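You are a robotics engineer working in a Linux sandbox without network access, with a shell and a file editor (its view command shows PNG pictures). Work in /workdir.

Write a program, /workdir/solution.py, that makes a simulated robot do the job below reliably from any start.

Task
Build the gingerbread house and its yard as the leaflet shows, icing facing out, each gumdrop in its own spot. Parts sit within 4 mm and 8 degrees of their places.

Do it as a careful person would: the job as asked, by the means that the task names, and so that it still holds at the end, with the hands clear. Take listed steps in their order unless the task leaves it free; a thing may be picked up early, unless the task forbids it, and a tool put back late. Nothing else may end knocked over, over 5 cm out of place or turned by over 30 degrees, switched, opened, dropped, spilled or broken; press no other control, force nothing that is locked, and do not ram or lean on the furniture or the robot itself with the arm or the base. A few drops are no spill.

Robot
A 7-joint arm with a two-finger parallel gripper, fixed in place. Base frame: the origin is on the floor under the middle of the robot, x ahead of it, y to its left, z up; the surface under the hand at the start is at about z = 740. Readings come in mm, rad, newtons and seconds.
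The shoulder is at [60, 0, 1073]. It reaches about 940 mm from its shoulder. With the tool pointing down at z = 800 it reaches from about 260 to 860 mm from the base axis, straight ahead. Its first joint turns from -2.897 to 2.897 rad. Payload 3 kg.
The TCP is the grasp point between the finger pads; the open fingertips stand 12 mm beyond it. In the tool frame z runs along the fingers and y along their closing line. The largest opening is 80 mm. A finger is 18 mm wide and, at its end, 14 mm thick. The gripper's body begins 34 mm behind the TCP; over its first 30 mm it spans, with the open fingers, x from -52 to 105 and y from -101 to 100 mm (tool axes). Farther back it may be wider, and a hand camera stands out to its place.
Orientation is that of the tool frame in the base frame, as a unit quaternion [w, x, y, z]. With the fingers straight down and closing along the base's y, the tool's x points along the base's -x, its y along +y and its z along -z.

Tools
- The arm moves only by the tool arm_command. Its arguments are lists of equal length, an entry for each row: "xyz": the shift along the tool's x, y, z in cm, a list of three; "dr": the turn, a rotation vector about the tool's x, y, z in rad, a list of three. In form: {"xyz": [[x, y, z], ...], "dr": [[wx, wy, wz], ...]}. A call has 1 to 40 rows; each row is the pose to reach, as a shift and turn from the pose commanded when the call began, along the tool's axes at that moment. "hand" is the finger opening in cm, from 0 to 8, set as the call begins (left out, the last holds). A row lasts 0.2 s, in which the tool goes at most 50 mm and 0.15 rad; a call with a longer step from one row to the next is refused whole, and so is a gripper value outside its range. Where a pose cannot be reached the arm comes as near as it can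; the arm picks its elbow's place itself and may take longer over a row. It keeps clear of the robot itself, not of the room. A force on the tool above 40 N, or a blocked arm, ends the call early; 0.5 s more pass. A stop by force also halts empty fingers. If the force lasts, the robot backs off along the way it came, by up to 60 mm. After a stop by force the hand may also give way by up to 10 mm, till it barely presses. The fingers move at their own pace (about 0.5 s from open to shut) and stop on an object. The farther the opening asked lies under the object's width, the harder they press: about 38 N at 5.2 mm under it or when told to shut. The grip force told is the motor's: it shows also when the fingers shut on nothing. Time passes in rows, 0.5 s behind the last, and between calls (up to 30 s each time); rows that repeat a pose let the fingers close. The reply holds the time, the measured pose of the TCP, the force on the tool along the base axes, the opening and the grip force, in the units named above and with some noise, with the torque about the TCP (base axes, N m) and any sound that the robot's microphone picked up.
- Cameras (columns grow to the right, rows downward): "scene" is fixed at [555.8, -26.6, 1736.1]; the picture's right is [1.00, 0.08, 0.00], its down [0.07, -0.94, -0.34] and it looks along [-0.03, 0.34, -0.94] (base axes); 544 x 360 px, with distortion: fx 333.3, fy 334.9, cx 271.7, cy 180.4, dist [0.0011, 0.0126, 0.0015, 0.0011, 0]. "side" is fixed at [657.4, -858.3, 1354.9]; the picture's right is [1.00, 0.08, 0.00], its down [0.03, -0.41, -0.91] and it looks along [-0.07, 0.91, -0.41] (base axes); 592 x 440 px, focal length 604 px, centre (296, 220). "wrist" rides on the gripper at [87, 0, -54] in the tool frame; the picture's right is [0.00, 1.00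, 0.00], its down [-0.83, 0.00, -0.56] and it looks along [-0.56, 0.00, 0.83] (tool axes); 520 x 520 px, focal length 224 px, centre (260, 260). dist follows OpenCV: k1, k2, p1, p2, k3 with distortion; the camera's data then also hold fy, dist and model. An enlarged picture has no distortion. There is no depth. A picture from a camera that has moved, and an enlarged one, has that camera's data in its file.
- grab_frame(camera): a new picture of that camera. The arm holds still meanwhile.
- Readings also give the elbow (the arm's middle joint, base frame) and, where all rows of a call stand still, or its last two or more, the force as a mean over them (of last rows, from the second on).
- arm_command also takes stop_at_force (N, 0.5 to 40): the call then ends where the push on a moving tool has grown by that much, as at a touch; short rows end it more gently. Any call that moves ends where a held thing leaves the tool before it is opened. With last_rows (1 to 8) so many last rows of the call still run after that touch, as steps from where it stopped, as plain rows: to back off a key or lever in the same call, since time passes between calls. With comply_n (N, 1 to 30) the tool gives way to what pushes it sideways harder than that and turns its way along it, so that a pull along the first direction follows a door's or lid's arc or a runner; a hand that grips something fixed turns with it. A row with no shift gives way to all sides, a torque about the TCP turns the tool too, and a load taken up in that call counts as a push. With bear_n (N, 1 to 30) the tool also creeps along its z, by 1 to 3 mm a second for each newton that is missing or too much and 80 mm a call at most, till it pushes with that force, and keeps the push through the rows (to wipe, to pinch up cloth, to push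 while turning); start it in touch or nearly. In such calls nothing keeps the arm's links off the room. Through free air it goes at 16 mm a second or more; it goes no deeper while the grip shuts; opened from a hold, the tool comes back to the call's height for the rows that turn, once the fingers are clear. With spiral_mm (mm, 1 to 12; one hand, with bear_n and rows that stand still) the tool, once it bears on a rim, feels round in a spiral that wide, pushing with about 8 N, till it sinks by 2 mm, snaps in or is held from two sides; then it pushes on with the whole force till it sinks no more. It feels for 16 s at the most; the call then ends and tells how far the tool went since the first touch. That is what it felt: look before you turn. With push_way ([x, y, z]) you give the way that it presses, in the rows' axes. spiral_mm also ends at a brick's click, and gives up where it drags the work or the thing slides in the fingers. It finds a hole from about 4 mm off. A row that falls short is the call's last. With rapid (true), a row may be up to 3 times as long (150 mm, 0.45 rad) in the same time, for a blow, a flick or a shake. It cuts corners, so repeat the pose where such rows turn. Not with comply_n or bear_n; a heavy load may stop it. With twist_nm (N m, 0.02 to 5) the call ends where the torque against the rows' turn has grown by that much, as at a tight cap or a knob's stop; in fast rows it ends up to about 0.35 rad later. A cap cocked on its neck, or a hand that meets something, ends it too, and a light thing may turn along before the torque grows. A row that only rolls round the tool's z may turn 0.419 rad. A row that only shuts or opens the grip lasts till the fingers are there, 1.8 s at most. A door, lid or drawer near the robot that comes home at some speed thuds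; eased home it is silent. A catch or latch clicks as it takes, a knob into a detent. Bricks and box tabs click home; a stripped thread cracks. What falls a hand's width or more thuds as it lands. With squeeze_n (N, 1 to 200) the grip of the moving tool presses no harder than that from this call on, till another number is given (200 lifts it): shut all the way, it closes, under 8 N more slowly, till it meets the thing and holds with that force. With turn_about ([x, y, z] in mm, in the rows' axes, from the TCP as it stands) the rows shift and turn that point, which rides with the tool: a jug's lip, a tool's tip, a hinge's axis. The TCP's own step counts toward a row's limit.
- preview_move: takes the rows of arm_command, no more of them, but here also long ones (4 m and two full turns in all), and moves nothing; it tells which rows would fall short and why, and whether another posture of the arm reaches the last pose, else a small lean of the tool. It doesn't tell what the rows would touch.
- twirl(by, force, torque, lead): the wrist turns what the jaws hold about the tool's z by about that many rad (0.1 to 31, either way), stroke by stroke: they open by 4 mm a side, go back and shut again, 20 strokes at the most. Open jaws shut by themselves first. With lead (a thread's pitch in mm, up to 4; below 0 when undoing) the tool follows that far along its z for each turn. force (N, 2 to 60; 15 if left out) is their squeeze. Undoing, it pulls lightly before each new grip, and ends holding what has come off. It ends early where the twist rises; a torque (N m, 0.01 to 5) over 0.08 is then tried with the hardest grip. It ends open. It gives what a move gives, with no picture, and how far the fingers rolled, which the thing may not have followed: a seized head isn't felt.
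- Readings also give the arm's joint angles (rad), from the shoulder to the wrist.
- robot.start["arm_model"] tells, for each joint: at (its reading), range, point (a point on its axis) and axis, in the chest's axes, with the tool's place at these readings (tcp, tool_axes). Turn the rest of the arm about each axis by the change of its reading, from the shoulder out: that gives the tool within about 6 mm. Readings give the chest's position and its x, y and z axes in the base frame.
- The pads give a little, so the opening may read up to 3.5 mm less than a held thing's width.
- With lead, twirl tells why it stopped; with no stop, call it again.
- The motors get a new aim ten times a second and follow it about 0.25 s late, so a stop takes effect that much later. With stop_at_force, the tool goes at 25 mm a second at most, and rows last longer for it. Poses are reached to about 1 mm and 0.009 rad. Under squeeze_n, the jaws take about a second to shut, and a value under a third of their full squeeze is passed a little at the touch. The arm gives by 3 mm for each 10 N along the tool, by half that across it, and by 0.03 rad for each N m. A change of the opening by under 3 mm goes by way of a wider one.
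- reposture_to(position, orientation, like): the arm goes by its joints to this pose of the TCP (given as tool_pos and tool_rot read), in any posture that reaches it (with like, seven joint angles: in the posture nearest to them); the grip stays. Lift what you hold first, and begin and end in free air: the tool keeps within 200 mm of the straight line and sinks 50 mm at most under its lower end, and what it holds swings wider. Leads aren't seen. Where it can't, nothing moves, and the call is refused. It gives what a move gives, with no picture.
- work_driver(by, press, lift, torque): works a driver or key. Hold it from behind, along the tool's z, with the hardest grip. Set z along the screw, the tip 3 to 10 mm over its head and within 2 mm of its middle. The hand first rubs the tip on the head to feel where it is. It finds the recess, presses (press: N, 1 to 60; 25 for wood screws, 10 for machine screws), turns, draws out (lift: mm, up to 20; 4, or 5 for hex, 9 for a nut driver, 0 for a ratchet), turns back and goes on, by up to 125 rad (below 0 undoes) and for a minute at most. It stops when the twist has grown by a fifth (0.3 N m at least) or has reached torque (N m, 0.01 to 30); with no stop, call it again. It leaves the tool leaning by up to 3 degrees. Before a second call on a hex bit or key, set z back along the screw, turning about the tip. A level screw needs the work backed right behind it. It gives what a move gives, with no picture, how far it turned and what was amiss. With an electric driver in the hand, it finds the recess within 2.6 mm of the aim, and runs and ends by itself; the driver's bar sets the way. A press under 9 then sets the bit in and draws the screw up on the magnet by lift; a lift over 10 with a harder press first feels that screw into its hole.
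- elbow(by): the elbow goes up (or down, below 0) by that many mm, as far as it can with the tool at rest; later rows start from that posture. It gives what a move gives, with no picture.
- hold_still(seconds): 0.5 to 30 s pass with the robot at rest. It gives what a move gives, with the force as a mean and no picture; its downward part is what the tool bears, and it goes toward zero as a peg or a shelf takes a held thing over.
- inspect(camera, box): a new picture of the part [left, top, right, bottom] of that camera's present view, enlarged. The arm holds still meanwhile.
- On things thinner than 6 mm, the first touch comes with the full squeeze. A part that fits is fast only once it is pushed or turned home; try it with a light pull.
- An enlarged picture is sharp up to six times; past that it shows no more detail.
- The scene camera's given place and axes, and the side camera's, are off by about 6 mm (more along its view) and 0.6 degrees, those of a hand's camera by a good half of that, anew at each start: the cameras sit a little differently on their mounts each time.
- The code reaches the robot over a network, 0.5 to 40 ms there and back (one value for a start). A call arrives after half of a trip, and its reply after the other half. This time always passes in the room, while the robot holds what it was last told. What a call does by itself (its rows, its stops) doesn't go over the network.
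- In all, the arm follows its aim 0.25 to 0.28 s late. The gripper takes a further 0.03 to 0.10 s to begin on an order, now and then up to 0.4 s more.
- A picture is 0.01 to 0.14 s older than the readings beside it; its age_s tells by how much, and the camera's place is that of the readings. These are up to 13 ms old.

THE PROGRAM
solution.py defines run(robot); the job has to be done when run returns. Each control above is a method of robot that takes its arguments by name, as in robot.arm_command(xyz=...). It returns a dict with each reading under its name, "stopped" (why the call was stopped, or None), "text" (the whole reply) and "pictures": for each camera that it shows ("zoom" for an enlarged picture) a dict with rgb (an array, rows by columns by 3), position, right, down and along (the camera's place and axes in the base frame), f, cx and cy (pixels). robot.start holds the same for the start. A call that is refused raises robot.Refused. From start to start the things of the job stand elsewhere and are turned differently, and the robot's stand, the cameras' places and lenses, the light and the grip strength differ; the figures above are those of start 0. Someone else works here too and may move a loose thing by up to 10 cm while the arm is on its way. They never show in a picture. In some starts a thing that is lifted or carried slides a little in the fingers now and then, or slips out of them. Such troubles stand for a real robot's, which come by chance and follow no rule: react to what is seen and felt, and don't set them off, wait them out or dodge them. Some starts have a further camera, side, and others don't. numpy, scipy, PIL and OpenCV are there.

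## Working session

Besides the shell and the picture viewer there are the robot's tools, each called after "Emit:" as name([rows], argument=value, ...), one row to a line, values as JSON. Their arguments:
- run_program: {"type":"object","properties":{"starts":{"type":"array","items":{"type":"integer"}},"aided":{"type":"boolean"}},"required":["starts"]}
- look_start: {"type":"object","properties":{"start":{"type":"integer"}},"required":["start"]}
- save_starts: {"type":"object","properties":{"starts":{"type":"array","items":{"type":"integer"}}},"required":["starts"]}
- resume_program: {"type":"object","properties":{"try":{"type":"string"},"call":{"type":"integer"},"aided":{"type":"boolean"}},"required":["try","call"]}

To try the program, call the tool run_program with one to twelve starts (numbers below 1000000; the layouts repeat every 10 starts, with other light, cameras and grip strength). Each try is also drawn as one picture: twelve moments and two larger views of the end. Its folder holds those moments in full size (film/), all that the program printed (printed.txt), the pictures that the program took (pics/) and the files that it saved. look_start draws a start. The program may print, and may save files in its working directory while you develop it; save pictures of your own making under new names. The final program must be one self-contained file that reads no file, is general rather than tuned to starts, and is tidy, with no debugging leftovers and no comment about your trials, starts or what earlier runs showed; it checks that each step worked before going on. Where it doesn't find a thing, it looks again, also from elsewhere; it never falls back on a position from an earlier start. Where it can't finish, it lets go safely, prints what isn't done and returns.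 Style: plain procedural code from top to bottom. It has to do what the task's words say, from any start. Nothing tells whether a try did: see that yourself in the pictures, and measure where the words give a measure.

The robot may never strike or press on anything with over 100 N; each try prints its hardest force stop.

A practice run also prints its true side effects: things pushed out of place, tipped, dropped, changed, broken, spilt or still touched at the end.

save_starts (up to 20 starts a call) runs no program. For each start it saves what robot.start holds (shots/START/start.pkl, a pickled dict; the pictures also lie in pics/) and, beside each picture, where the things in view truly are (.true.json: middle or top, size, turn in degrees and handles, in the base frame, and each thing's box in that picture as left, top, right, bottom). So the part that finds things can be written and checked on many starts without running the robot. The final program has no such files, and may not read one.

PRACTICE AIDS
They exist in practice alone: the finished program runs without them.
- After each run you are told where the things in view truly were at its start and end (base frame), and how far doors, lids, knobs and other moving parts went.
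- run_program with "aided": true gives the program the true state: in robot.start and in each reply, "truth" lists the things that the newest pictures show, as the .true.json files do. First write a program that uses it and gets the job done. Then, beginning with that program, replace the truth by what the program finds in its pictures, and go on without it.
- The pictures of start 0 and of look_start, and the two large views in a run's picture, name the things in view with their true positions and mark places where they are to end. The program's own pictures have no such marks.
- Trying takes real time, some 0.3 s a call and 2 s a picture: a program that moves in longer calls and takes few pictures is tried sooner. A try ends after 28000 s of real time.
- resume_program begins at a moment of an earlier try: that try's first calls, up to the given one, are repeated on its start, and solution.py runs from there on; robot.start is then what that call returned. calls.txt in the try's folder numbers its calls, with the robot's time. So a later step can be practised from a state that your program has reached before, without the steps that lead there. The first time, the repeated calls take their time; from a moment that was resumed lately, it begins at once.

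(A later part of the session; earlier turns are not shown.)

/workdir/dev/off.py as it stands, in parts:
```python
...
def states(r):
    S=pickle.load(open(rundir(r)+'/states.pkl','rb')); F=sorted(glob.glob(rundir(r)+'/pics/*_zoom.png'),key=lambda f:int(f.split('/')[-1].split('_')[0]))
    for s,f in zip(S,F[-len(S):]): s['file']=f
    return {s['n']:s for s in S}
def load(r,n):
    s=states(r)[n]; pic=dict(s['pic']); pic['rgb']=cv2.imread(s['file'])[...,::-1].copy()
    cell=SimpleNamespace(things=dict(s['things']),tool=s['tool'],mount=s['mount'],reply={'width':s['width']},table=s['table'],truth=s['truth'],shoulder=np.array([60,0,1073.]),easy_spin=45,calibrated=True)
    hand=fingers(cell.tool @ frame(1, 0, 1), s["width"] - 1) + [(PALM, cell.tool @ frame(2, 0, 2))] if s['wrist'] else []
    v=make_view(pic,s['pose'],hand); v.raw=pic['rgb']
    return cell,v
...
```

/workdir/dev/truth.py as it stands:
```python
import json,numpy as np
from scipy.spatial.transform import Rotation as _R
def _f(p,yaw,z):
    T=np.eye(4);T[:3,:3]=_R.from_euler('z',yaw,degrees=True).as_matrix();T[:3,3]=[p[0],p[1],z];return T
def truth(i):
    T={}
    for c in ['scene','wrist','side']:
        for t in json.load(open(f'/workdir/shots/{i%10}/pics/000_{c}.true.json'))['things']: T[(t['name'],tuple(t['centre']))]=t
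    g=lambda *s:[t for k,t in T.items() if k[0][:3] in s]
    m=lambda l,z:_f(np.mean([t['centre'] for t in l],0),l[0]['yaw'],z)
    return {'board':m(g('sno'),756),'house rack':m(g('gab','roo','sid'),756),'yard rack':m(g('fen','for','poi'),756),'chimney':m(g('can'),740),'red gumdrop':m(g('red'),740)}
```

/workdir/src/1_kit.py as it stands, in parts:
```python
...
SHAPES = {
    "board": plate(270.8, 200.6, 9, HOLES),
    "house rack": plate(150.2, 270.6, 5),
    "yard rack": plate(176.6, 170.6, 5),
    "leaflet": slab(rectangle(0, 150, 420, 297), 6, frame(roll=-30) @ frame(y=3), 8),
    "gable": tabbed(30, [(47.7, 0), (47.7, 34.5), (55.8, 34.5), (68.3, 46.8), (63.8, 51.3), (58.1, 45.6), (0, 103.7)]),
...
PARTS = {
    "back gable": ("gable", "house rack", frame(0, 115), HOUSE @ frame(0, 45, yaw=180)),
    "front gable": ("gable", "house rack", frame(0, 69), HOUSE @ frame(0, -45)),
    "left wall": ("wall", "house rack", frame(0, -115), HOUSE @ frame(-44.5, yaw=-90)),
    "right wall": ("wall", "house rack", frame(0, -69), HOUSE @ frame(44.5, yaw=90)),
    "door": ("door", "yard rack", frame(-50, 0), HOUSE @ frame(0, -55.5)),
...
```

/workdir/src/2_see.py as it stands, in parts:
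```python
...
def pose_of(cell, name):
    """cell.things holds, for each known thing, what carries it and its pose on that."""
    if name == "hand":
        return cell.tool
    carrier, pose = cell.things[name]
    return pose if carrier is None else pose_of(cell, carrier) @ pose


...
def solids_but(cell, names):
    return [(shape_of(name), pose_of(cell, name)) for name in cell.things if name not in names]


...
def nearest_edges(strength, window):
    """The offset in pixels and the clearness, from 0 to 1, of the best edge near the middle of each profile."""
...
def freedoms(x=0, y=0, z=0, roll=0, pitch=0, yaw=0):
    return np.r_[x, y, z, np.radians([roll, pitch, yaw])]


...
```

```bash
cd /workdir && cat src/5_build.py dev/debug.py mk.sh
```

```text
# ---------------------------------------------------------------- choosing a grip

FACES, EDGES, ANY = (0, 180), (90, 270), range(0, 360, 30)

# kind: ways to hold it, each with the hand's turns, the grasp point and the width there
HOLDS = {
    "gable": [(FACES, (0, 0, 88), 7)],
    "wall": [(FACES, (0, 0, 46), 7)],
    "door": [(EDGES, (0, -10, 22), 30)],
    "gumdrop": [(ANY, (0, 0, 19), 18.5)],
    "roof": [(FACES, (0, 0, ROOF), 7)],
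    "chimney": [(FACES, (0, 0, 32), 22), (EDGES, (0, 0, 32), 32)],
    "forked tree": [(FACES, (0, 0, 56), 7)],
    "pointed tree": [(FACES, (0, 0, 80), 7)],
    "stick": [(ANY, (0, 0, 42), 10)],
    "fence": [(FACES, (0, 0, 21), 7), (EDGES, (0, 0, 19), 60)],
}
# kind: the turns about its upright axis under which it looks the same
SAME = {"gumdrop": ANY, "stick": ANY, "chimney": FACES, "fence": FACES, "forked tree": FACES, "pointed tree": FACES}
# kind: the heights over its place at which it has to enter something narrow
GATES = {"gumdrop": (5,), "roof": (), "chimney": (), "pointed tree": (64, 36), "stick": (10,)}


def kind_of(name):
    return PARTS[name][0]


def release_pose(cell, name, turn):
    """Where a part is let go.  The second roof stands steeper than it will lie, to leave room for a finger."""
    place = pose_of(cell, "board") @ PARTS[name][3] @ frame(yaw=turn)
    if kind_of(name) == "roof" and any(kind_of(part) == "roof" for part in carried_by(cell, "board")):
        return place @ frame(0, 3.5, 1.5, roll=13) @ frame(y=-3.5)
    return place


def crowding(cell, name, tool, opening):
    """The cost of the hand's nearness to other things at a pose and on the way down to it."""
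    cost = 0
    hands = [whole_hand(raised(tool, height), opening) for height in (0, 20, 40)]
    others = solids_but(cell, [name])
    for pieces, least, ample in ((slice(2), 0, 3), (slice(2, None), 2, 12)):
        solids = [piece for hand in hands for piece in hand[pieces]]
        lowest = min(moved(pose, shape.points)[:, 2].min() for shape, pose in solids)
        room = min(gap(solids, others), lowest - cell.table)
        cost += np.inf if room <= least else 4 * max(0, (ample - room) / (ample - least)) ** 2
    return cost


def choose_grip(cell, name):
    """The easiest way to hold a part that leaves the hand room both where it is and where it goes."""
    kind, pose, costs, choices = kind_of(name), pose_of(cell, name), {}, []
    for turns, point, width in HOLDS[kind]:
        for yaw, lean, turn in itertools.product(turns, range(-50, 51, 10), SAME.get(kind, (0,))):
            grip = frame(*point, yaw=yaw, pitch=lean, roll=180)
            tools = pose @ grip, release_pose(cell, name, turn) @ grip
            openings = width + 14, width + (4 if kind == "roof" else 8)
            cost = (lean / 25) ** 2 + abs(to_polar(cell, tools[0])[5] - to_polar(cell, tools[1])[5]) / 500
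            for tool, opening in zip(tools, openings):
                key = tuple(tool.round(2).flat)
                if key not in costs:
                    costs[key] = strain(cell, tool) + crowding(cell, name, tool, opening)
                cost += costs[key]
            choices.append(SimpleNamespace(cost=cost, grip=grip, width=width, openings=openings, turn=turn, tools=tools))
    for choice in sorted(choices, key=lambda choice: choice.cost)[:25]:
        if choice.cost < np.inf and reachable(cell, choice.tools):
            return choice
    raise RuntimeError(f"there is no way to hold the {name}")


# ---------------------------------------------------------------- picking and placing

def holding(cell, choice):
    return abs(cell.reply["width"] - choice.width + 0.8) < 2.5


def pick(cell, name):
    """Take a part from where it stands.  Returns how it is held."""
    stand = cell.things[name][0] or name
    for _ in range(5):
        choice = choose_grip(cell, name)
        arrived = travel(cell, raised(choice.tools[0], 60), hand=choice.openings[0] / 10)
        if not (arrived and track(cell, stand, [look(cell, points_of(cell, stand))])):
            seek(cell, stand, [])
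            continue
        grasp = pose_of(cell, name) @ choice.grip
        go(cell, raised(grasp, 36))
        if feel(cell, grasp) and settle(cell, grasp, np.eye(4), 0.7):
            x, _, z, _, pitch, _ = as_step(inv(cell.tool) @ grasp)
            set_fingers(cell, 0)
            if holding(cell, choice):
                cell.things[name] = "hand", as_pose([x, 0, z, 0, pitch, 0]) @ inv(choice.grip)
                follow(cell, [raised(cell.tool, height) for height in (2, 4, 7, 10, 14, 22, 35, 50, 60)])
                return choice
            set_fingers(cell, choice.openings[0])
        go(cell, raised(cell.tool, 60))
    raise RuntimeError(f"the {name} could not be picked up")


def look_at_work(cell, name):
    """Measure the part in the hand, which may have slid between the pads, and the board under it."""
    close = look(cell, points_of(cell, name))
    members, others = [(shape_of(name), cell.things[name][1])], solids_but(cell, [name])
    best, share = fit([close], members, cell.tool, others, freedoms(), freedoms(0.2, 0.3, 0.2, 0.2, 0.1, 0.3))
    bar = share + 0.04
    for x, z, pitch in itertools.product((0, -4, 4), (0, -4, 4, 8), (0, -4, 4)):
        pose, share = fit([close], members, cell.tool @ frame(x, 0, z, pitch=pitch), others,
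                          freedoms(2.5, 0, 2.5, pitch=2.5), freedoms(1, 0.3, 1, 0.2, 1, 0.3))
        merit = share - 0.01 * norm(apart(cell.tool, pose))
        if merit > bar:
            best, bar = pose, merit
    put(cell, name, "hand", best @ members[0][1])
    if not track(cell, "board", [close, look(cell, points_of(cell, "board"))]):
        raise RuntimeError("the board was lost")


def place(cell, name, choice):
    kind = kind_of(name)
    gates = GATES.get(kind, (TAB,))

    def goal(height, x=0, y=0, yaw=0):
        return raised(release_pose(cell, name, choice.turn + yaw) @ frame(x, y), height) @ inv(cell.things[name][1])

    def height():
        return pose_of(cell, name)[2, 3] - release_pose(cell, name, choice.turn)[2, 3]

    askew = 18 if kind == "wall" else 0
    if not travel(cell, goal(90 if kind in ("door", "wall") else max(gates, default=15) + 25, yaw=askew)):
        raise RuntimeError(f"the {name} did not get to its place")
    look_at_work(cell, name)
    if askew:
        settle(cell, goal(78, yaw=askew), cell.things[name][1], 0.4)
        feel(cell, goal(40, yaw=askew))
        feel(cell, goal(40), 10)
    for gate in gates:
        feel(cell, goal(gate + 6))
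        for x, y in ((0, 0), (0, 0), (0, 0.8), (0, -0.8), (1.2, 0), (-1.2, 0)):
            settle(cell, goal(gate + 2, x, y), cell.things[name][1], 0.28)
            feel(cell, raised(cell.tool, gate - 4 - height()), 4, 2)
            if height() < gate - 2:
                break
            go(cell, raised(cell.tool, 4))
        else:
            raise RuntimeError(f"the {name} does not go in")
    if not gates:
        settle(cell, goal(5), cell.things[name][1], 0.4)
    for _ in range(4):
        free = feel(cell, raised(cell.tool, -max(height(), 0) - 2.5), 6 if gates else 2.5, 1.5 if gates else 1)
        if height() < 1 and (not free or cell.reply["ft_force"][2] > 2):
            break
    set_fingers(cell, choice.openings[1])
    cell.things[name] = "board", PARTS[name][3]
    if kind == "roof":
        go(cell, cell.tool @ frame(z=-30), 3)
    go(cell, raised(cell.tool, 50), 10)
    views = [look(cell, points_of(cell, "board"))]
    track(cell, "board", views)
    measure(cell, name, views, freedoms(3, 3, 3), freedoms(2, 2, 2, 3, 3, 3))


def build_order(cell):
    """The leaflet's order.  Of the two roofs, the one nearer the robot comes first."""
    order = list(PARTS)
    first = order.index("left roof")
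    order[first:first + 2] = sorted(order[first:first + 2],
                                    key=lambda name: norm(release_pose(cell, name, 0)[:3, 3] - cell.shoulder))
    return order


def run(robot):
    start, arm = robot.start, robot.start["arm_model"]
    cell = SimpleNamespace(robot=robot, things={}, table=740, calibrated=False,
                           shoulder=np.add(start["chest position"], arm["point"][0] @ np.array(start["chest axes"])),
                           easy_spin=-np.degrees(np.mean(arm["range"][6])))
    note(cell, start)
    cell.mount = inv(cell.tool) @ camera_pose(start["pictures"]["wrist"])
    cell.ahead = to_polar(cell, cell.tool)[0]
    try:
        survey(cell)
        for name in build_order(cell):
            place(cell, name, pick(cell, name))
    except (RuntimeError, robot.Refused) as trouble:
        print("Stopped:", trouble)


# ======== debug layer
import pickle, time, sys, traceback
np.set_printoptions(suppress=True, precision=2, linewidth=200)
_L = []; _S = []; _C = {"n": 0, "depth": 0}
def _p(*a): _L.append(f"{_C['n']:4d} " + "  " * _C["depth"] + " ".join(str(x) for x in a))
def _D(a, b):
    s = as_step(inv(a) @ b); return np.r_[s[:3], np.degrees(s[3:])].round(2)
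def _P(T): return np.r_[T[:3, 3], Rotation.from_matrix(T[:3, :3]).as_euler("ZYX", degrees=True)].round(1)
_TN={'gable':'gable','wall':'side','door':'door','roof':'roof','chimney':'candy','forked tree':'forked','pointed tree':'pointed','stick':'pepper','fence':'fence'}
def _held(r):
    c = _C.get("cell")
    h = c and carried_by(c, "hand")
    if not h or "truth" not in r: return ""
    c2 = SimpleNamespace(things=c.things); note(c2, r); T = pose_of(c2, h[0]); sh = shape_of(h[0]); mid = (sh.points.min(0) + sh.points.max(0)) / 2
    L = [t for t in r["truth"] if t["name"].startswith(_TN.get(PARTS[h[0]][0], h[0]))]
    if not L: return ""
    t = min(L, key=lambda t: norm(t["centre"] - moved(T, mid)))
    return f"T{(moved(inv(T), t['centre']) - mid).round(1)} {t['tilt']}"
class _Robot:
    def __init__(s, r): s.r = r; s.start = r.start; s.Refused = r.Refused
    def __getattr__(s, k):
        f = getattr(s.r, k)
        def g(**kw):
            _C["n"] += 1
            r = f(**kw); _C["last"] = r
            if "truth" in r: _C["truth"] = r["truth"]
            if k == "preview_move" and "would fall short" in r: _p("SHORT", r["would fall short"][-170:])
            if "tool_pos" in r:
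                _p(".", k if k != "arm_command" else len(kw["xyz"]), r["tool_pos"], "F", r["ft_force"], "w", r["width"],
                   {a: b for a, b in kw.items() if a not in ("xyz", "dr")} or "", ("STOP " + r["stopped"][:110]) if r["stopped"] else "",
                   _held(r), *[f"[{a}: {str(b)[:150]}]" for a, b in r.items() if a not in _KEYS])
            return r
        return g
_KEYS = {"stopped", "text", "time_s", "tool_pos", "tool_rot", "ft_force", "ft_torque", "width", "grip_force", "joint angles", "elbow",
         "chest position", "chest axes", "pictures", "truth", "joints allow a turn about the tool's z of"}
def _short(x):
    if isinstance(x, np.ndarray) and x.shape == (4, 4): return _P(x)
    if isinstance(x, (float, np.floating)): return round(float(x), 2)
    if isinstance(x, (str, int, bool, np.bool_)) or x is None: return x
    if isinstance(x, tuple): return "(" + " ".join(str(_short(y)) for y in x) + ")"
    if hasattr(x, "grip"): return f"cost {x.cost:.1f} grip {_P(x.grip)} turn {x.turn}"
    return "_"
def _wrap(name):
    if name not in globals(): return
    f = globals()[name]
    def g(cell, *a, **k):
        _C["cell"] = cell
        _p(">" + name, *[_short(x) for x in a]); _C["depth"] += 1
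        if name == "look_at_work": before = cell.things[a[0]][1]; _C["quiet"] = 1
        try: r = f(cell, *a, **k)
        finally: _C["depth"] -= 1; _C["quiet"] = 0
        if name == "look_at_work": _p("INHAND", _D(np.eye(4), cell.things[a[0]][1] @ inv(before)), "best share", round(float(_C.get("best", 0)), 2)); _C["best"] = 0
        _p("<" + name, _short(r), *([cell.reply["joint angles"]] if name == "travel" else []),
           *([_D(a[0], cell.tool)] if name in ("settle", "travel") else []), *([_P(cell.mount), cell.table] if name == "calibrate" else []))
        return r
    globals()[name] = g
for _n in "seek confirm calibrate travel settle choose_grip pick place look_at_work check_hold verify recover stand_up set_down final_check let_go find_fallen".split(): _wrap(_n)
_fit = fit
def fit(views, members, pose, others, span, play=None, **k):
    r = _fit(views, members, pose, others, span, play, **k)
    nm = [a for a, b in SHAPES.items() if b is members[0][0]]
    if _C.get("quiet"): _C["quiet"] += 1
    if _C.get("quiet") and nm != ["board"]: _C["best"] = max(_C.get("best", 0), r[1])
    if _C.get("quiet", 0) < 3 or nm == ["board"]: _p("fit", nm[0] if nm else "?", len(members), _D(pose, r[0]), "share", round(float(r[1]), 2), "->", _P(r[0]))
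    return r
_mv = make_view
def make_view(picture, pose, hand=()):
    cell = _C["cell"]
    _S.append(dict(n=_C["n"], pic={k: v for k, v in picture.items() if k != "rgb"}, pose=pose, wrist=bool(hand), tool=cell.tool, mount=cell.mount,
                   width=cell.reply["width"], things=dict(cell.things), truth=_C.get("truth"), table=cell.table))
    _p("PIC", "wrist" if hand else "scene", "f", picture["f"])
    return _mv(picture, pose, hand)
_run = run
def run(robot):
    t = time.time(), time.process_time()
    try: _run(_Robot(robot))
    except Exception: print(traceback.format_exc()[-900:])
    finally:
        open("log.txt", "w").write("\n".join(_L) + "\n"); pickle.dump(_S, open("states.pkl", "wb"))
        print("real", round(time.time() - t[0]), "cpu", round(time.process_time() - t[1]))
#!/bin/sh
# mk.sh [clean | extra files...]
cd /workdir
if [ "$1" = clean ]; then cat src/*.py > solution.py; else cat src/*.py dev/debug.py "$@" > solution.py; fi
python3 -c "exec(open('solution.py').read())" && wc -l solution.py
```

```bash
cd /workdir; cat dev/off.py lg.py show.py slides.py; ls runs; nproc
```

```text
import glob,pickle,time,sys
for f in sorted(glob.glob('/workdir/src/*.py')): exec(open(f).read())
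exec(open('/workdir/dev/truth.py').read())
np.set_printoptions(suppress=True,precision=2,linewidth=170)
def D(a,b):
    s=as_step(inv(a)@b); return np.r_[s[:3],np.degrees(s[3:])].round(2)
def overlay(view,members,pose,others=(),im=None,k=1):
    if im is None: im=cv2.resize((255*(view.rgb/255)**.7).astype(np.uint8),None,fx=k,fy=k)
    eye=view.pose[:3,3]
    for s,at in members:
        p,w,wt=(lathed_edges if s.turned else slab_edges)(s,moved(inv(pose@at),eye))
        P=moved(pose@at,p);h=hidden(P,eye,view.hand+list(others)+[(s,pose@a) for s,a in members])
        for u,x in zip(project(view,P[~h]),wt[~h]):
            u=np.round((u+.5)*k-.5).astype(int)
            if 0<=u[0]<im.shape[1] and 0<=u[1]<im.shape[0]: im[u[1],u[0]]=(0,255,255) if x==1 else (255,255,0)
    return im
def group(n): return [(shape_of(n),np.eye(4))]+[(SHAPES[p[0]],p[2]) for p in PARTS.values() if p[1]==n]
def sheet(ims,cols,out='/workdir/v/m.png',s=1):
    h=max(i.shape[0] for i in ims);w=max(i.shape[1] for i in ims)
    M=np.zeros((h*-(-len(ims)//cols),w*cols,3),np.uint8)
    for k,i in enumerate(ims): M[k//cols*h:k//cols*h+i.shape[0],k%cols*w:k%cols*w+i.shape[1]]=i
    if s!=1: M=cv2.resize(M,None,fx=s,fy=s,interpolation=cv2.INTER_AREA)
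    cv2.imwrite(out,M[...,::-1])
def rundir(r):
    a,_,b=str(r).partition('.'); return glob.glob(f'/workdir/runs/{int(a):03d}_'+(f'start{b}' if b else '*'))[0]
import functools
@functools.cache
def states(r):
    S=pickle.load(open(rundir(r)+'/states.pkl','rb')); F=sorted(glob.glob(rundir(r)+'/pics/*_zoom.png'),key=lambda f:int(f.split('/')[-1].split('_')[0]))
    for s,f in zip(S,F[-len(S):]): s['file']=f
    return {s['n']:s for s in S}
def load(r,n):
    s=states(r)[n]; pic=dict(s['pic']); pic['rgb']=cv2.imread(s['file'])[...,::-1].copy()
    cell=SimpleNamespace(things=dict(s['things']),tool=s['tool'],mount=s['mount'],reply={'width':s['width']},table=s['table'],truth=s['truth'],shoulder=np.array([60,0,1073.]),easy_spin=45,calibrated=True)
    hand=fingers(cell.tool @ frame(1, 0, 1), s["width"] - 1) + [(PALM, cell.tool @ frame(2, 0, 2))] if s['wrist'] else []
    v=make_view(pic,s['pose'],hand); v.raw=pic['rgb']
    return cell,v
def draw(cell,v,k=1,names=None):
    im=cv2.resize((255*(v.raw/255)**.7).astype(np.uint8),None,fx=k,fy=k)
    for nm in names or cell.things: overlay(v,[(shape_of(nm),np.eye(4))],pose_of(cell,nm),solids_but(cell,[nm]),im,k)
    return im
TN={'gable':'gable','wall':'side','door':'door','roof':'roof','chimney':'candy','forked tree':'forked','pointed tree':'pointed','stick':'pepper','fence':'fence','gumdrop':'red','board':'snow'}
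def vs_truth(c,nm):
    sh=shape_of(nm);T=pose_of(c,nm);mid=(sh.points.min(0)+sh.points.max(0))/2;k=PARTS[nm][0] if nm in PARTS else nm
    L=[t for t in c.truth or [] if t['name'].startswith(TN.get(k,'zz'))]
    if not L: return None
    t=min(L,key=lambda t:norm(t['centre']-moved(T,mid))); return (moved(inv(T),t['centre'])-mid).round(1),t['yaw'],t['tilt']
# lg.py run from to [all]  : compact log
import sys,glob,re
r,_,q=sys.argv[1].partition('.');a,b=map(int,sys.argv[2:4]); full=len(sys.argv)>4
L=open(glob.glob(f'/workdir/runs/{int(r):03d}_'+(f'start{q}' if q else '*'))[0]+'/log.txt').read().split('\n')
ins=0;cnt=0
for l in L:
    l=re.sub(r' +',' ',l).strip()
    if not l or not l.split()[0].isdigit() or not a<=int(l.split()[0])<=b: continue
    if '>settle' in l: ins=1;cnt=0;continue
    if '<settle' in l: ins=0;l+=f' n={cnt}'
    if ins and not full and 'STOP' not in l: cnt+=1;continue
    if re.search(r'>travel|PIC|>choose|look_at_work|<place|<pick|<seek',l): continue
    l=re.sub(r"stopped in row (\d+): the force on the tool changed.*?on the ro\w*",r'\1',l);l=re.sub(r'\[stopped in row[^]]*\]','',l)
    l=re.sub(r'\[mean force[^]]*\]\]','',l).replace("{'stop_at_force': ",'{s').replace('stopped in row','').replace(': the force on the tool changed by as much as was asked; the commanded pose now lies on the row','')
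    l=re.sub(r"\[ ?\d+'s line[^]]*\]",'',l)
    l=l.replace(', ',' ').replace('[ ','[').replace(' 0. 0. 0.','').replace("'hand': ",'h')
    if '>place' in l: l=l[:l.index('cost')]
    if '<travel True' in l and not full: continue
    if ' fit ' in l and not full: l=l[:l.index('->')]
    print(l[:210])
# show.py run cols scale n...   (n with r suffix: raw)
exec(open('/workdir/dev/off.py').read())
import os
if os.path.exists('/workdir/v/m.png'): os.remove('/workdir/v/m.png')
r=sys.argv[1];k=float(sys.argv[3]);ims=[]
for a in sys.argv[4:]:
    if ':' in a: r,a=a.split(':')
    c,v=load(r,int(a.rstrip('r')))
    if a[-1]=='r': c.things={}
    im=draw(c,v,k); cv2.putText(im,f'{r}:{a}',(3,14),0,.5,(255,0,255),1); ims.append(im)
sheet(ims,int(sys.argv[2]))
import sys,glob,re,numpy as np
for d in sorted(glob.glob(f'/workdir/runs/{int(sys.argv[1]):03d}_*')):
    prev=None;pl=''
    for l in open(d+'/log.txt'):
        if '>pick' in l: nm=l.split('>pick')[1].strip(); prev=np.zeros(3)
        m=re.search(r' T\[([^]]*)\] (\d+)',l)
        if m:
            t=np.array(m[1].split(),float)
            if np.linalg.norm(t-prev)>1.7: print(d.split('start')[1],nm,re.sub(' +',' ',l)[:130].strip(),'prev',prev)
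            prev=t
        if 'INHAND' in l:
            v=np.array(re.search(r'\[([^]]*)\]',l)[1].split(),float)
            if np.linalg.norm(v)>1.3: print('   ',d.split('start')[1],nm,re.sub(' +',' ',l).strip())
002_start0
003_start0
004_start0
005_start0
006_start0
007_start3
008_start3
010_start0
011_start0
012_start0
013_start0
013_start1
013_start2
013_start3
013_start4
2
```

View /workdir/start0/pics/000_side.png

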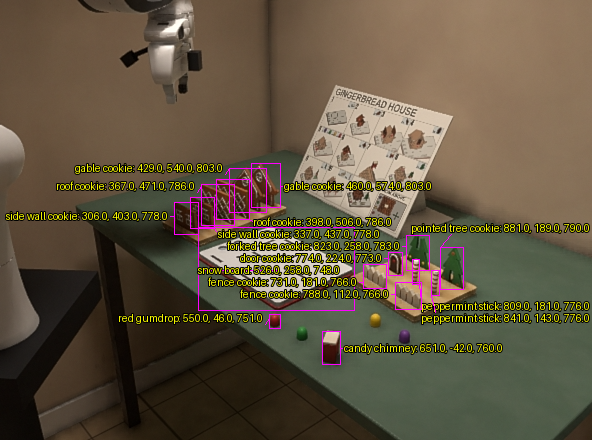

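```bash
cd /workdir && ls runs/013_start0 runs/013_start0/film; python3 lg.py 13.0 120 200 | head -90; cat dev/ba.py dev/ih.py
```

```text
runs/013_start0:
calls.txt
film
film.png
log.txt
pics
printed.txt
solution.py
states.pkl

runs/013_start0/film:
00_0s.png
01_29s.png
02_56s.png
03_99s.png
04_128s.png
05_164s.png
06_206s.png
07_255s.png
08_320s.png
09_446s.png
10_552s.png
11_673s.png
120 . 3 [765.4 216.7 815.0] F [0.6 0.1 -0.3] w 44.3
121 . 11 [765.6 217.4 778.5] F [0.6 0.0 -0.3] w 44.3 {s5}
121 <settle True [-0.04 0.29 0.12 -0.09 -0.12 0.1 ] n=0
122 . 3 [765.5 217.4 778.1] F [-0.3 -0.2 -1.0] w 29.2 {h0.0} 
123 . 9 [765.0 218.1 838.3] F [-0.5 1.3 -0.4] w 29.2 T[-0.2 0.7 0.3] 0
123 >place door 
124 . 21 [483.6 256.8 868.0] F [0.7 -0.3 -0.6] w 29.2 T[-0.7 1.1 0.5] 1
125 fit door 1 [-0.08 -0.11 -0.23 -0.11 -0.01 0.26] share 0.77 
126 fit board 5 [-0.02 -0.63 -0.08] share 0.76 
126 INHAND [-0.08 -0.11 -0.23 -0.11 -0.01 0.26] best share 0.83
127 . 20 [482.6 258.0 793.8] F [-0.1 -0.2 0.6] w 29.2 {s5} T[0. 0.4 0.5] 0
128 <settle True [0.02 0.22 0.34 0.19 0.05 0.11] n=1
129 . 4 [482.0 257.3 784.5] F [0.4 -1.5 -1.0] w 29.2 {s4} T[-0. 1.3 -0.2] 0
130 . 7 [482.3 257.5 777.9] F [0.2 -0.8 -0.6] w 29.2 {s6} STOP 7 T[-0.1 1. 0.4] 0 
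131 . 3 [482.3 257.5 777.9] F [0.1 0.3 -0.1] w 38.0 {h3.8} T[-0.1 1. 0.4] 0 
132 . 6 [482.3 257.5 827.3] F [-0.3 -0.4 -0.7] w 38.0
133 fit board 6 [-0.01 0.25 0.15] share 0.74 
133 fit door 1 [-1.24 6.81 -4.01 -2.47 0.09 0.66] share 0.89 
133 >pick purple gumdrop
134 <choose_grip cost 6.2 grip [0. 0. 19. -90. -10. 180.] turn 60
135 . 26 [775.3 11.9 820.2] F [-0.3 0.5 -0.1] w 32.0 {h3.25}
136 fit gumdrop 1 [0.09 -0.08 0. ] share 0.81 
137 . 3 [774.9 11.6 795.0] F [0.1 -0.4 -0.1] w 32.0
138 . 10 [776.0 11.5 760.3] F [-0.1 0.3 -0.1] w 32.0 {s5}
138 <settle True [0.37 -0.59 -0.68 -0.01 0.22 0.08] n=0
139 . 3 [776.0 11.5 760.2] F [0.2 -0.3 0.2] w 16.7 {h0.0} 
140 . 9 [775.5 11.5 819.7] F [0.1 0.4 -0.3] w 16.7
140 >place purple gumdrop 
141 . 28 [494.9 392.8 803.7] F [0.4 -0.3 0.2] w 16.7
142 fit gumdrop 1 [0.07 -0.1 -0.21 -0.01 0.01 -0.01] share 0.79 
143 fit board 6 [-0.08 0.31 -0.18] share 0.78 
143 INHAND [2.04 -0.09 -1.21 -0. -3.11 0. ] best share 0.92
144 . 7 [496.0 396.5 779.9] F [-0.1 -0.8 -0.5] w 16.7 {s5}
150 <settle True [-0.46 -0.1 -0.37 -0.17 0.15 0.07] n=6
151 . 5 [495.9 395.8 771.4] F [-0.9 -0.3 -0.2] w 16.7 {s4} STOP 5 
152 . 4 [495.9 395.7 771.4] F [0.1 -0.9 1.2] w 16.7 {s6} STOP 4 
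153 . 4 [495.8 395.8 771.4] F [0.0 -0.5 1.7] w 16.7 {s6} STOP 3 
154 . 4 [495.8 395.8 771.4] F [0.0 -0.5 1.3] w 16.7 {s6} STOP 4 
155 . 4 [495.8 395.8 771.4] F [-0.4 -0.8 1.8] w 16.7 {s6} STOP 3 
156 . 3 [495.8 395.8 771.4] F [0.0 0.5 -0.6] w 27.0 {h2.65} 
157 . 6 [496.2 396.1 820.6] F [-0.1 0.2 0.2] w 27.0
158 fit board 7 [-0.08 0.17 0.11] share 0.79 
158 fit gumdrop 1 [-0.33 0.12 -0.16 0.45 -0.36 0.05] share 0.98 
158 >pick green gumdrop
159 <choose_grip cost 3.5 grip [0. 0. 19. -90. -10. 180.] turn 90
160 . 25 [602.2 9.6 819.9] F [-0.3 0.4 -0.9] w 32.9 {h3.25}
161 fit gumdrop 1 [-0.65 0.77 0. ] share 0.81 
162 . 3 [600.8 10.4 795.6] F [0.2 -0.2 0.6] w 32.9
163 . 11 [601.4 9.3 759.1] F [-0.3 0.1 0.7] w 32.9 {s5}
163 <settle True [0.69 -0.1 0.59 -0.33 -0.1 0.05] n=0
164 . 3 [601.4 9.8 759.3] F [-0.4 0.7 -0.2] w 17.1 {h0.0} 
165 . 9 [601.1 9.4 819.2] F [0.1 0.7 0.5] w 17.1
165 >place green gumdrop 
166 . 25 [467.0 364.7 801.6] F [-0.3 -0.2 0.0] w 17.1
167 fit gumdrop 1 [0.09 -0.11 -0.08 0.03 0.01 0. ] share 0.81 
168 fit board 7 [0.15 0.04 -0.02] share 0.76 
168 INHAND [2.51 -0.02 -1.18 0.1 -5.08 0.04] best share 0.91
169 . 7 [465.8 366.4 779.2] F [-0.3 0.7 -0.4] w 17.1 {s5}
172 <settle True [-0.32 0.34 0.86 -0.06 0.42 -0.04] n=3
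173 . 4 [465.8 367.3 770.7] F [0.1 0.1 0.1] w 17.1 {s4} STOP 4 
174 . 5 [465.7 367.3 770.6] F [-0.8 0.5 1.1] w 17.1 {s6} STOP 4 
175 . 5 [465.7 367.3 770.6] F [-0.3 -0.3 1.4] w 17.1 {s6} STOP 4 
176 . 5 [465.6 367.4 770.6] F [0.0 0.0 2.1] w 17.1 {s6} STOP 4 
177 . 5 [465.6 367.4 770.6] F [0.0 0.7 1.6] w 17.1 {s6} STOP 4 
178 . 3 [465.6 367.4 770.6] F [0.3 -0.4 -0.3] w 26.1 {h2.65} 
179 . 7 [465.4 367.4 819.7] F [-0.4 -0.1 -0.3] w 26.1
180 fit board 8 [-0.25 0.24 -0.01] share 0.8 
180 fit gumdrop 1 [-1.16 0.05 -0.37 1.33 -0.32 0.15] share 0.96 
180 >pick yellow gumdrop
181 <choose_grip cost 3.9 grip [0. 0. 19. 180. 10. 180.] turn 0
182 . 33 [729.3 57.5 820.5] F [0.1 -0.3 -0.5] w 32.1 {h3.25}
183 fit gumdrop 1 [-0.22 -0.49 0. ] share 0.8 
184 . 3 [728.2 56.5 794.8] F [0.1 0.1 0.9] w 32.1
185 . 10 [728.3 57.1 760.2] F [0.5 0.1 0.3] w 32.1 {s5}
185 <settle True [-0.16 0.35 -0.62 0.47 -0.1 0.07] n=0
186 . 3 [728.4 57.2 760.2] F [-0.4 -0.8 -0.2] w 16.9 {h0.0} 
187 . 9 [727.6 57.0 820.7] F [0.3 0.1 -0.3] w 16.9
187 >place yellow gumdrop 
188 . 25 [437.3 336.3 800.5] F [-0.5 -0.1 0.4] w 16.9
189 fit gumdrop 1 [-0.32 -0.1 -0.45 0.01 -0.01 -0.01] share 0.74 
190 fit board 8 [-0.27 -0.39 -0. ] share 0.64 
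190 INHAND [1.62 -0.07 -1.83 -0. -4.11 0. ] best share 0.86
191 . 7 [439.6 336.1 780.7] F [-0.5 -0.4 -0.4] w 16.9 {s5}
197 <settle True [-0.42 0.39 -0.5 -0.17 -0.03 -0.06] n=6
198 . 5 [439.6 336.0 771.2] F [-0.6 -1.0 1.8] w 16.9 {s4}
199 . 4 [439.5 336.0 771.2] F [0.3 0.4 0.5] w 16.9 {s6} STOP 4 
200 . 4 [439.5 336.0 771.2] F [-0.1 -0.1 0.6] w 16.9 {s6} STOP 4 
exec(open('/workdir/dev/off.py').read())
import inspect as _i, scipy.sparse as sp, scipy.sparse.linalg as spl
src=open('/workdir/src/2_see.py').read()
a=src.index('def edge_profiles');b=src.index('\n\n\n',a)
exec(src[a:b].replace('def edge_profiles','def ep')+', local')
# recover outlines
OUT={}
_slab=slab
def slab(outline,thickness=7,*a,**k):
    s=_slab(outline,thickness,*a,**k); s.args=[np.array(outline,float),thickness,a,k]; return s
k=open('/workdir/src/1_kit.py').read(); exec(k[k.index('PLATE = 16'):])
def adj(T):
    R=T[:3,:3];p=T[:3,3];K=np.cross(np.eye(3),p)
    return np.block([[R,K@R],[0*R,R]])
def ba(runs,iters=4,fixed=()):
    data=[(r,n,*load(r,n)) for r in runs for n,s in states(r).items() if s['wrist'] and n>4]
    X={}
    last={r:max(states(r)) for r in runs}
    for it in range(iters):
        cols={};N=[0];rows=[];prior=[]
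        def col(key,sig):
            if key not in cols:
                cols[key]=N[0];N[0]+=len(sig);X.setdefault(key,np.zeros(len(sig)));prior.append((np.array(sig,float),X[key]))
            return cols[key]
        stats={}
        for r,n,c,v in data:
            mount=states(r)[last[r]]['mount']; calib=not np.allclose(mount,c.mount)
            cm=col(('mount',r),freedoms(1,1,1,.3,.3,.3)); v.pose=c.tool@mount@as_pose(X[('mount',r)])
            cv=col(('view',r,n),freedoms(.1,.1,.1,.04,.04,.04)); v.pose=v.pose@as_pose(X[('view',r,n)])
            for nm,(car,at) in c.things.items():
                if nm=='leaflet': continue
                root=car or nm; kind=PARTS[nm][0] if nm in PARTS else nm; sh=SHAPES[kind]; blocks=[]
                if root=='hand': G=c.tool
                else:
                    nxt=[m for m in states(r) if m>n and (not calib or np.allclose(states(r)[m]['mount'],mount))]
                    t=states(r)[min(nxt)]['things'].get(root) if nxt else None
                    G=t[1] if t is not None and t[0] is None else pose_of(c,root)
                    G=frame(G[0,3],G[1,3],740+16*(root not in PARTS),np.degrees(np.arctan2(G[1,0],G[0,0])))
                    gk=('g',r,0 if calib else n,root); cg=col(gk,freedoms(1,1,.001,.001,.001,1)); cl=col(('level',r),[1]); G=G@as_pose(X[gk])@frame(z=X[('level',r)][0])
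                T=G
                if car:
                    ok=('own',r,nm,car); co=col(ok,freedoms(1,1,1,1,1,1) if car=='hand' or kind in('roof','chimney','gumdrop') else freedoms(.3,.3,.02,.3,.02,.3)); T=G@at@as_pose(X[ok])
                p=ep(v,[(sh,np.eye(4))],T,solids_but(c,[nm]),freedoms(1,1,1))
                if p is None: continue
                st,rt,w,loc=p[0],p[1],p[2],p[-1]; px=np.median(norm(rt[:,:3],axis=1))
                if px<.8: continue
                off,cl_=nearest_edges(st,max(1,px*(1 if it<2 else .6)))
                tr=w*cl_**2/(1+(off/max(.7,px*(1 if it<1 else .5 if it<3 else .25)))**2)/max(.5,.15*px)**2*.3
                stats.setdefault(kind,[]).append(np.c_[off/px,w*(cl_>.4)])
                if car: blocks.append((co,rt))
                if root!='hand': J=rt@adj(inv(T)@G); blocks+=[(cg,J),(cl,J[:,2:3])]
                J=-rt@adj(inv(T)@v.pose); blocks+=[(cm,J),(cv,J)]
                if not sh.turned and kind not in fixed:
                    O=sh.args[0]; q=moved(inv(sh.at),loc); rq=rt[:,:3]@sh.at[:3,:3]
                    E=np.roll(O,-1,0)-O; tt=(((q[:,None,::2]-O)*E).sum(2)/(E*E).sum(1)).clip(0,1); d=norm(q[:,None,::2]-O-tt[...,None]*E,axis=2)
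                    kk=d.argmin(1);i=np.arange(len(q));tt=tt[i,kk];on=d[i,kk]<1.5
                    keys=[(round(abs(x),3),round(z,3)) for x,z in O]; U=list(dict.fromkeys(keys)); idx=np.array([U.index(x) for x in keys])
                    J=np.zeros((len(q),2*len(U)+2))
                    for vk,wt in ((kk,1-tt),((kk+1)%len(O),tt)):
                        J[i,2*idx[vk]]+=on*wt*rq[:,0]*np.sign(O[vk,0].round(3)); J[i,2*idx[vk]+1]+=on*wt*rq[:,2]
                    if kind in [p_[0] for p_ in PARTS.values()]: J[:,-2]=rq[:,1]*q[:,1]/sh.args[1]
                    else:
                        j=norm(loc[:,None]-sh.points,axis=2).argmin(1); J[:,-1]=~on*(rt[:,:3]*np.cross(sh.edges[j,1],[0,0,1])).sum(1)
                    blocks.append((col(('shape',kind),np.ones(J.shape[1])*.7),J)); sh.idx=idx
                rows.append((blocks,off,np.sqrt(tr)))
        A=np.zeros((N[0],N[0]));B=np.zeros(N[0])
        for blocks,off,w in rows:
            ci=np.concatenate([c0+np.arange(J.shape[1]) for c0,J in blocks]); J=np.hstack([J for _,J in blocks])*w[:,None]
            A[np.ix_(ci,ci)]+=J.T@J;B[ci]+=J.T@(off*w)
        sg=np.concatenate([p[0] for p in prior]);x0=np.concatenate([p[1] for p in prior])
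        dx=np.linalg.solve(A+np.diag(1/sg**2),B-x0/sg**2)
        for key,c0 in cols.items():
            d=dx[c0:c0+len(X[key])]; X[key]=X[key]+d
            if key[0]=='shape':
                sh=SHAPES[key[1]];O,th,a,k=sh.args; V=d[:-2].reshape(-1,2)[sh.idx]; V[:,0]*=np.sign(O[:,0].round(3))
                if key[1]=='board':
                    H=[np.array(h)+d[-1]*(np.sign if len(h)==4 else unit)(np.array(h)-np.mean(h,0)) for h in a[2]]; a=(a[0],a[1],H)
                SHAPES[key[1]]=slab(O+V,th+d[-2],*a,**k)
        print(it,{k:round(float(np.median(abs(np.vstack(s)[:,0][np.vstack(s)[:,1]>.5]))),2) for k,s in stats.items()})
    for key,x in X.items():
        if key[0] in('mount','level'): print(key,np.r_[x[:3],np.degrees(x[3:])])
        if key[0]=='shape':
            O,th=SHAPES[key[1]].args[:2]; print(key[1],'th',round(th,2),'holes',round(x[-1],2),[tuple(p) for p in O[O[:,0]>-1e-3].round(1).tolist()])
    return X
if __name__=='__main__':
    X=ba(sys.argv[1:],5)
    for key,x in X.items():
        if key[0]=='own' and key[3]!='hand': print(key[1:],np.r_[x[:3],np.degrees(x[3:])].round(1))
exec(open('/workdir/dev/off.py').read())
def inhand(c,v,name):
    held=c.things[name][1]; others=solids_but(c,[name]); res=[]
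    for x,z,p in itertools.product((0,-4,4),repeat=3):
        pose,share=fit([v],[(shape_of(name),held)],c.tool@frame(x,0,z,pitch=p),others,freedoms(2.5,0,2.5,pitch=2.5),freedoms(2,.3,2,.3,2,.3))
        d=D(c.tool,pose); res.append((share-.003*norm(d),share,d,pose))
    res.sort(key=lambda r:-r[0]); return res
if __name__=='__main__':
  for r in sys.argv[1:]:
    for n,s in states(r).items():
        h=[k for k,v in s['things'].items() if v[0]=='hand']
        if h and n-1 not in states(r) and 'gum' not in h[0]:
            c,v=load(r,n); t=time.time(); res=inhand(c,v,h[0]); a=vs_truth(c,h[0]); put(c,h[0],'hand',res[0][3]@c.things[h[0]][1])
            alt=[x for x in res if norm(x[2]-res[0][2])>1.2][:1]
            print(n,h[0],res[0][2].round(1),round(res[0][1],2),'truth before',a[0],a[2],'after',vs_truth(c,h[0])[0],'alt',[(x[2][::2].round(1),round(float(x[1]),2)) for x in alt],round(time.time()-t,1))
```

```bash
cd /workdir && python3 show.py 13.0 3 1 136 142 167 158 189 180 && python3 -c "
import cv2;print(cv2.imread('v/m.png').shape)"
```

```text
(1040, 1560, 3)
```

View /workdir/v/m.png

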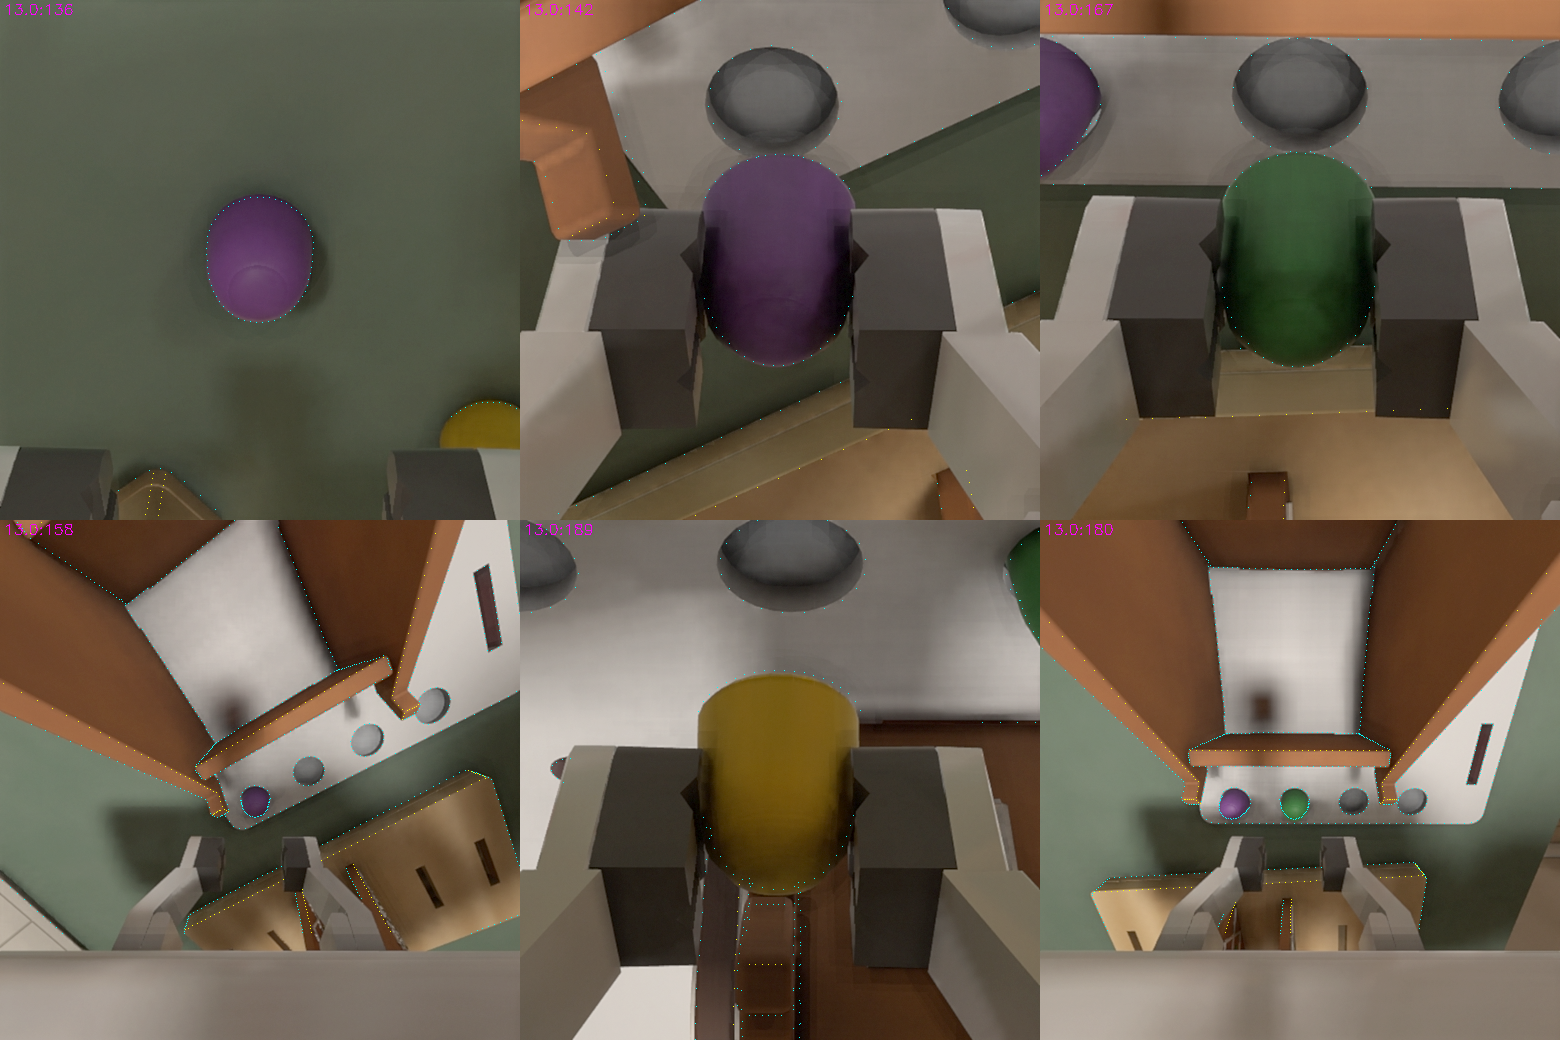

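```bash
cd /workdir && cat > dev/prof.py <<'EOF'
exec(open('/workdir/dev/off.py').read())
src=open('/workdir/src/2_see.py').read()
a=src.index('def edge_profiles');b=src.index('\n\n\n',a)
exec(src[a:b].replace('def edge_profiles','def ep')+', local')
kind=sys.argv[1]; sh=SHAPES[kind]
rows=[]
for r in sys.argv[2:]:
    S=states(r); mount=S[max(S)]['mount']
    for n,s in S.items():
        if not s['wrist'] or not np.allclose(s['mount'],mount): continue
        c=None
        for nm,(car,at) in s['things'].items():
            if nm in PARTS and PARTS[nm][0]==kind:
                if c is None: c,v=load(r,n)
                if car=='hand' and n-1 in S: continue
                T=pose_of(c,nm); p=ep(v,[(sh,np.eye(4))],T,solids_but(c,[nm]),freedoms(1,1,1))
                if p is None: continue
                st,rt,w,loc=p[0],p[1],p[2],p[-1]; px=norm(rt[:,:3],axis=1)
                if np.median(px)<2.5: continue
                off,cl=nearest_edges(st,np.median(px)*.8)
                nrm=rt[:,:3]/px[:,None]; sg=np.sign((nrm*(loc-sh.points.mean(0))).sum(1)); nrm*=sg[:,None]; d=off/px*sg
                h=(nrm*loc).sum(1)+d
                for k in np.where(cl>.45)[0]: rows.append(((r,nm,car),nrm[k],h[k],px[k],d[k]))
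keys=list(dict.fromkeys(r[0] for r in rows)); K=np.array([keys.index(r[0]) for r in rows]);N=np.array([r[1] for r in rows]);H=np.array([r[2] for r in rows]);dd=np.array([r[4] for r in rows])
el=np.degrees(np.arcsin(N[:,2])); knots=np.arange(-60,61,5.)
def res(x):
    o=x[len(knots):].reshape(-1,3)
    return np.r_[(dd-np.interp(el,knots,x[:len(knots)])-(o[K]*N).sum(1))/.1,(o/np.array([[.3,.2,.2] if k[2]=='hand' else [1,1,.05] for k in keys])).ravel(),np.diff(x[:len(knots)],2)/.05]
x=least_squares(res,np.zeros(len(knots)+3*len(keys)),loss='soft_l1').x
for k,d in zip(knots,x):
    n=np.array([np.cos(np.radians(k)),0,np.sin(np.radians(k))]); print(k,round(d,2),'h',round((sh.points@n).max()+d,2),(abs(el-k)<2.5).sum())
print(np.median(abs(res(x)[:len(H)]))*.1)
for k,o in zip(keys,x[len(knots):].reshape(-1,3)):
    if k[2]: print(k,o)
EOF
python3 dev/prof.py gumdrop 13.0 13.1 13.2 13.3 13.4
```

```text
-60.0 -0.13 h 4.37 0
-55.0 -0.11 h 5.05 12
-50.0 -0.1 h 5.68 8
-45.0 -0.11 h 6.26 11
-40.0 -0.14 h 6.87 13
-35.0 -0.19 h 7.42 63
-30.0 -0.23 h 7.94 38
-25.0 -0.25 h 8.39 46
-20.0 -0.28 h 8.78 62
-15.0 -0.26 h 9.14 72
-10.0 -0.26 h 9.41 68
-5.0 -0.3 h 9.58 52
0.0 -0.33 h 9.67 53
5.0 -0.1 h 10.0 177
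10.0 0.19 h 10.92 161
15.0 0.19 h 11.86 95
20.0 0.35 h 12.88 129
25.0 0.48 h 14.07 55
30.0 0.51 h 15.06 61
35.0 0.44 h 15.85 81
40.0 0.18 h 16.61 38
45.0 0.19 h 17.52 33
50.0 0.27 h 18.36 14
55.0 0.32 h 19.03 14
60.0 0.22 h 19.46 34
0.0822068250350888
('13.0', 'purple gumdrop', 'hand') [ 0.1  -0.51  0.29]
('13.0', 'purple gumdrop', 'board') [ 0.24 -0.42 -0.22]
('13.0', 'green gumdrop', 'hand') [ 0.06 -0.33  0.04]
('13.0', 'green gumdrop', 'board') [-0.53  0.1  -0.  ]
('13.0', 'yellow gumdrop', 'hand') [-0.01 -0.11  0.48]
('13.0', 'red gumdrop', 'hand') [ 0.7  -0.22  0.16]
('13.0', 'yellow gumdrop', 'board') [-0.04  0.59 -0.07]
('13.0', 'red gumdrop', 'board') [-0.08 -0.98 -0.04]
('13.1', 'purple gumdrop', 'hand') [-0.23 -0.06  0.4 ]
('13.2', 'purple gumdrop', 'hand') [ 0.58 -0.55  0.12]
```

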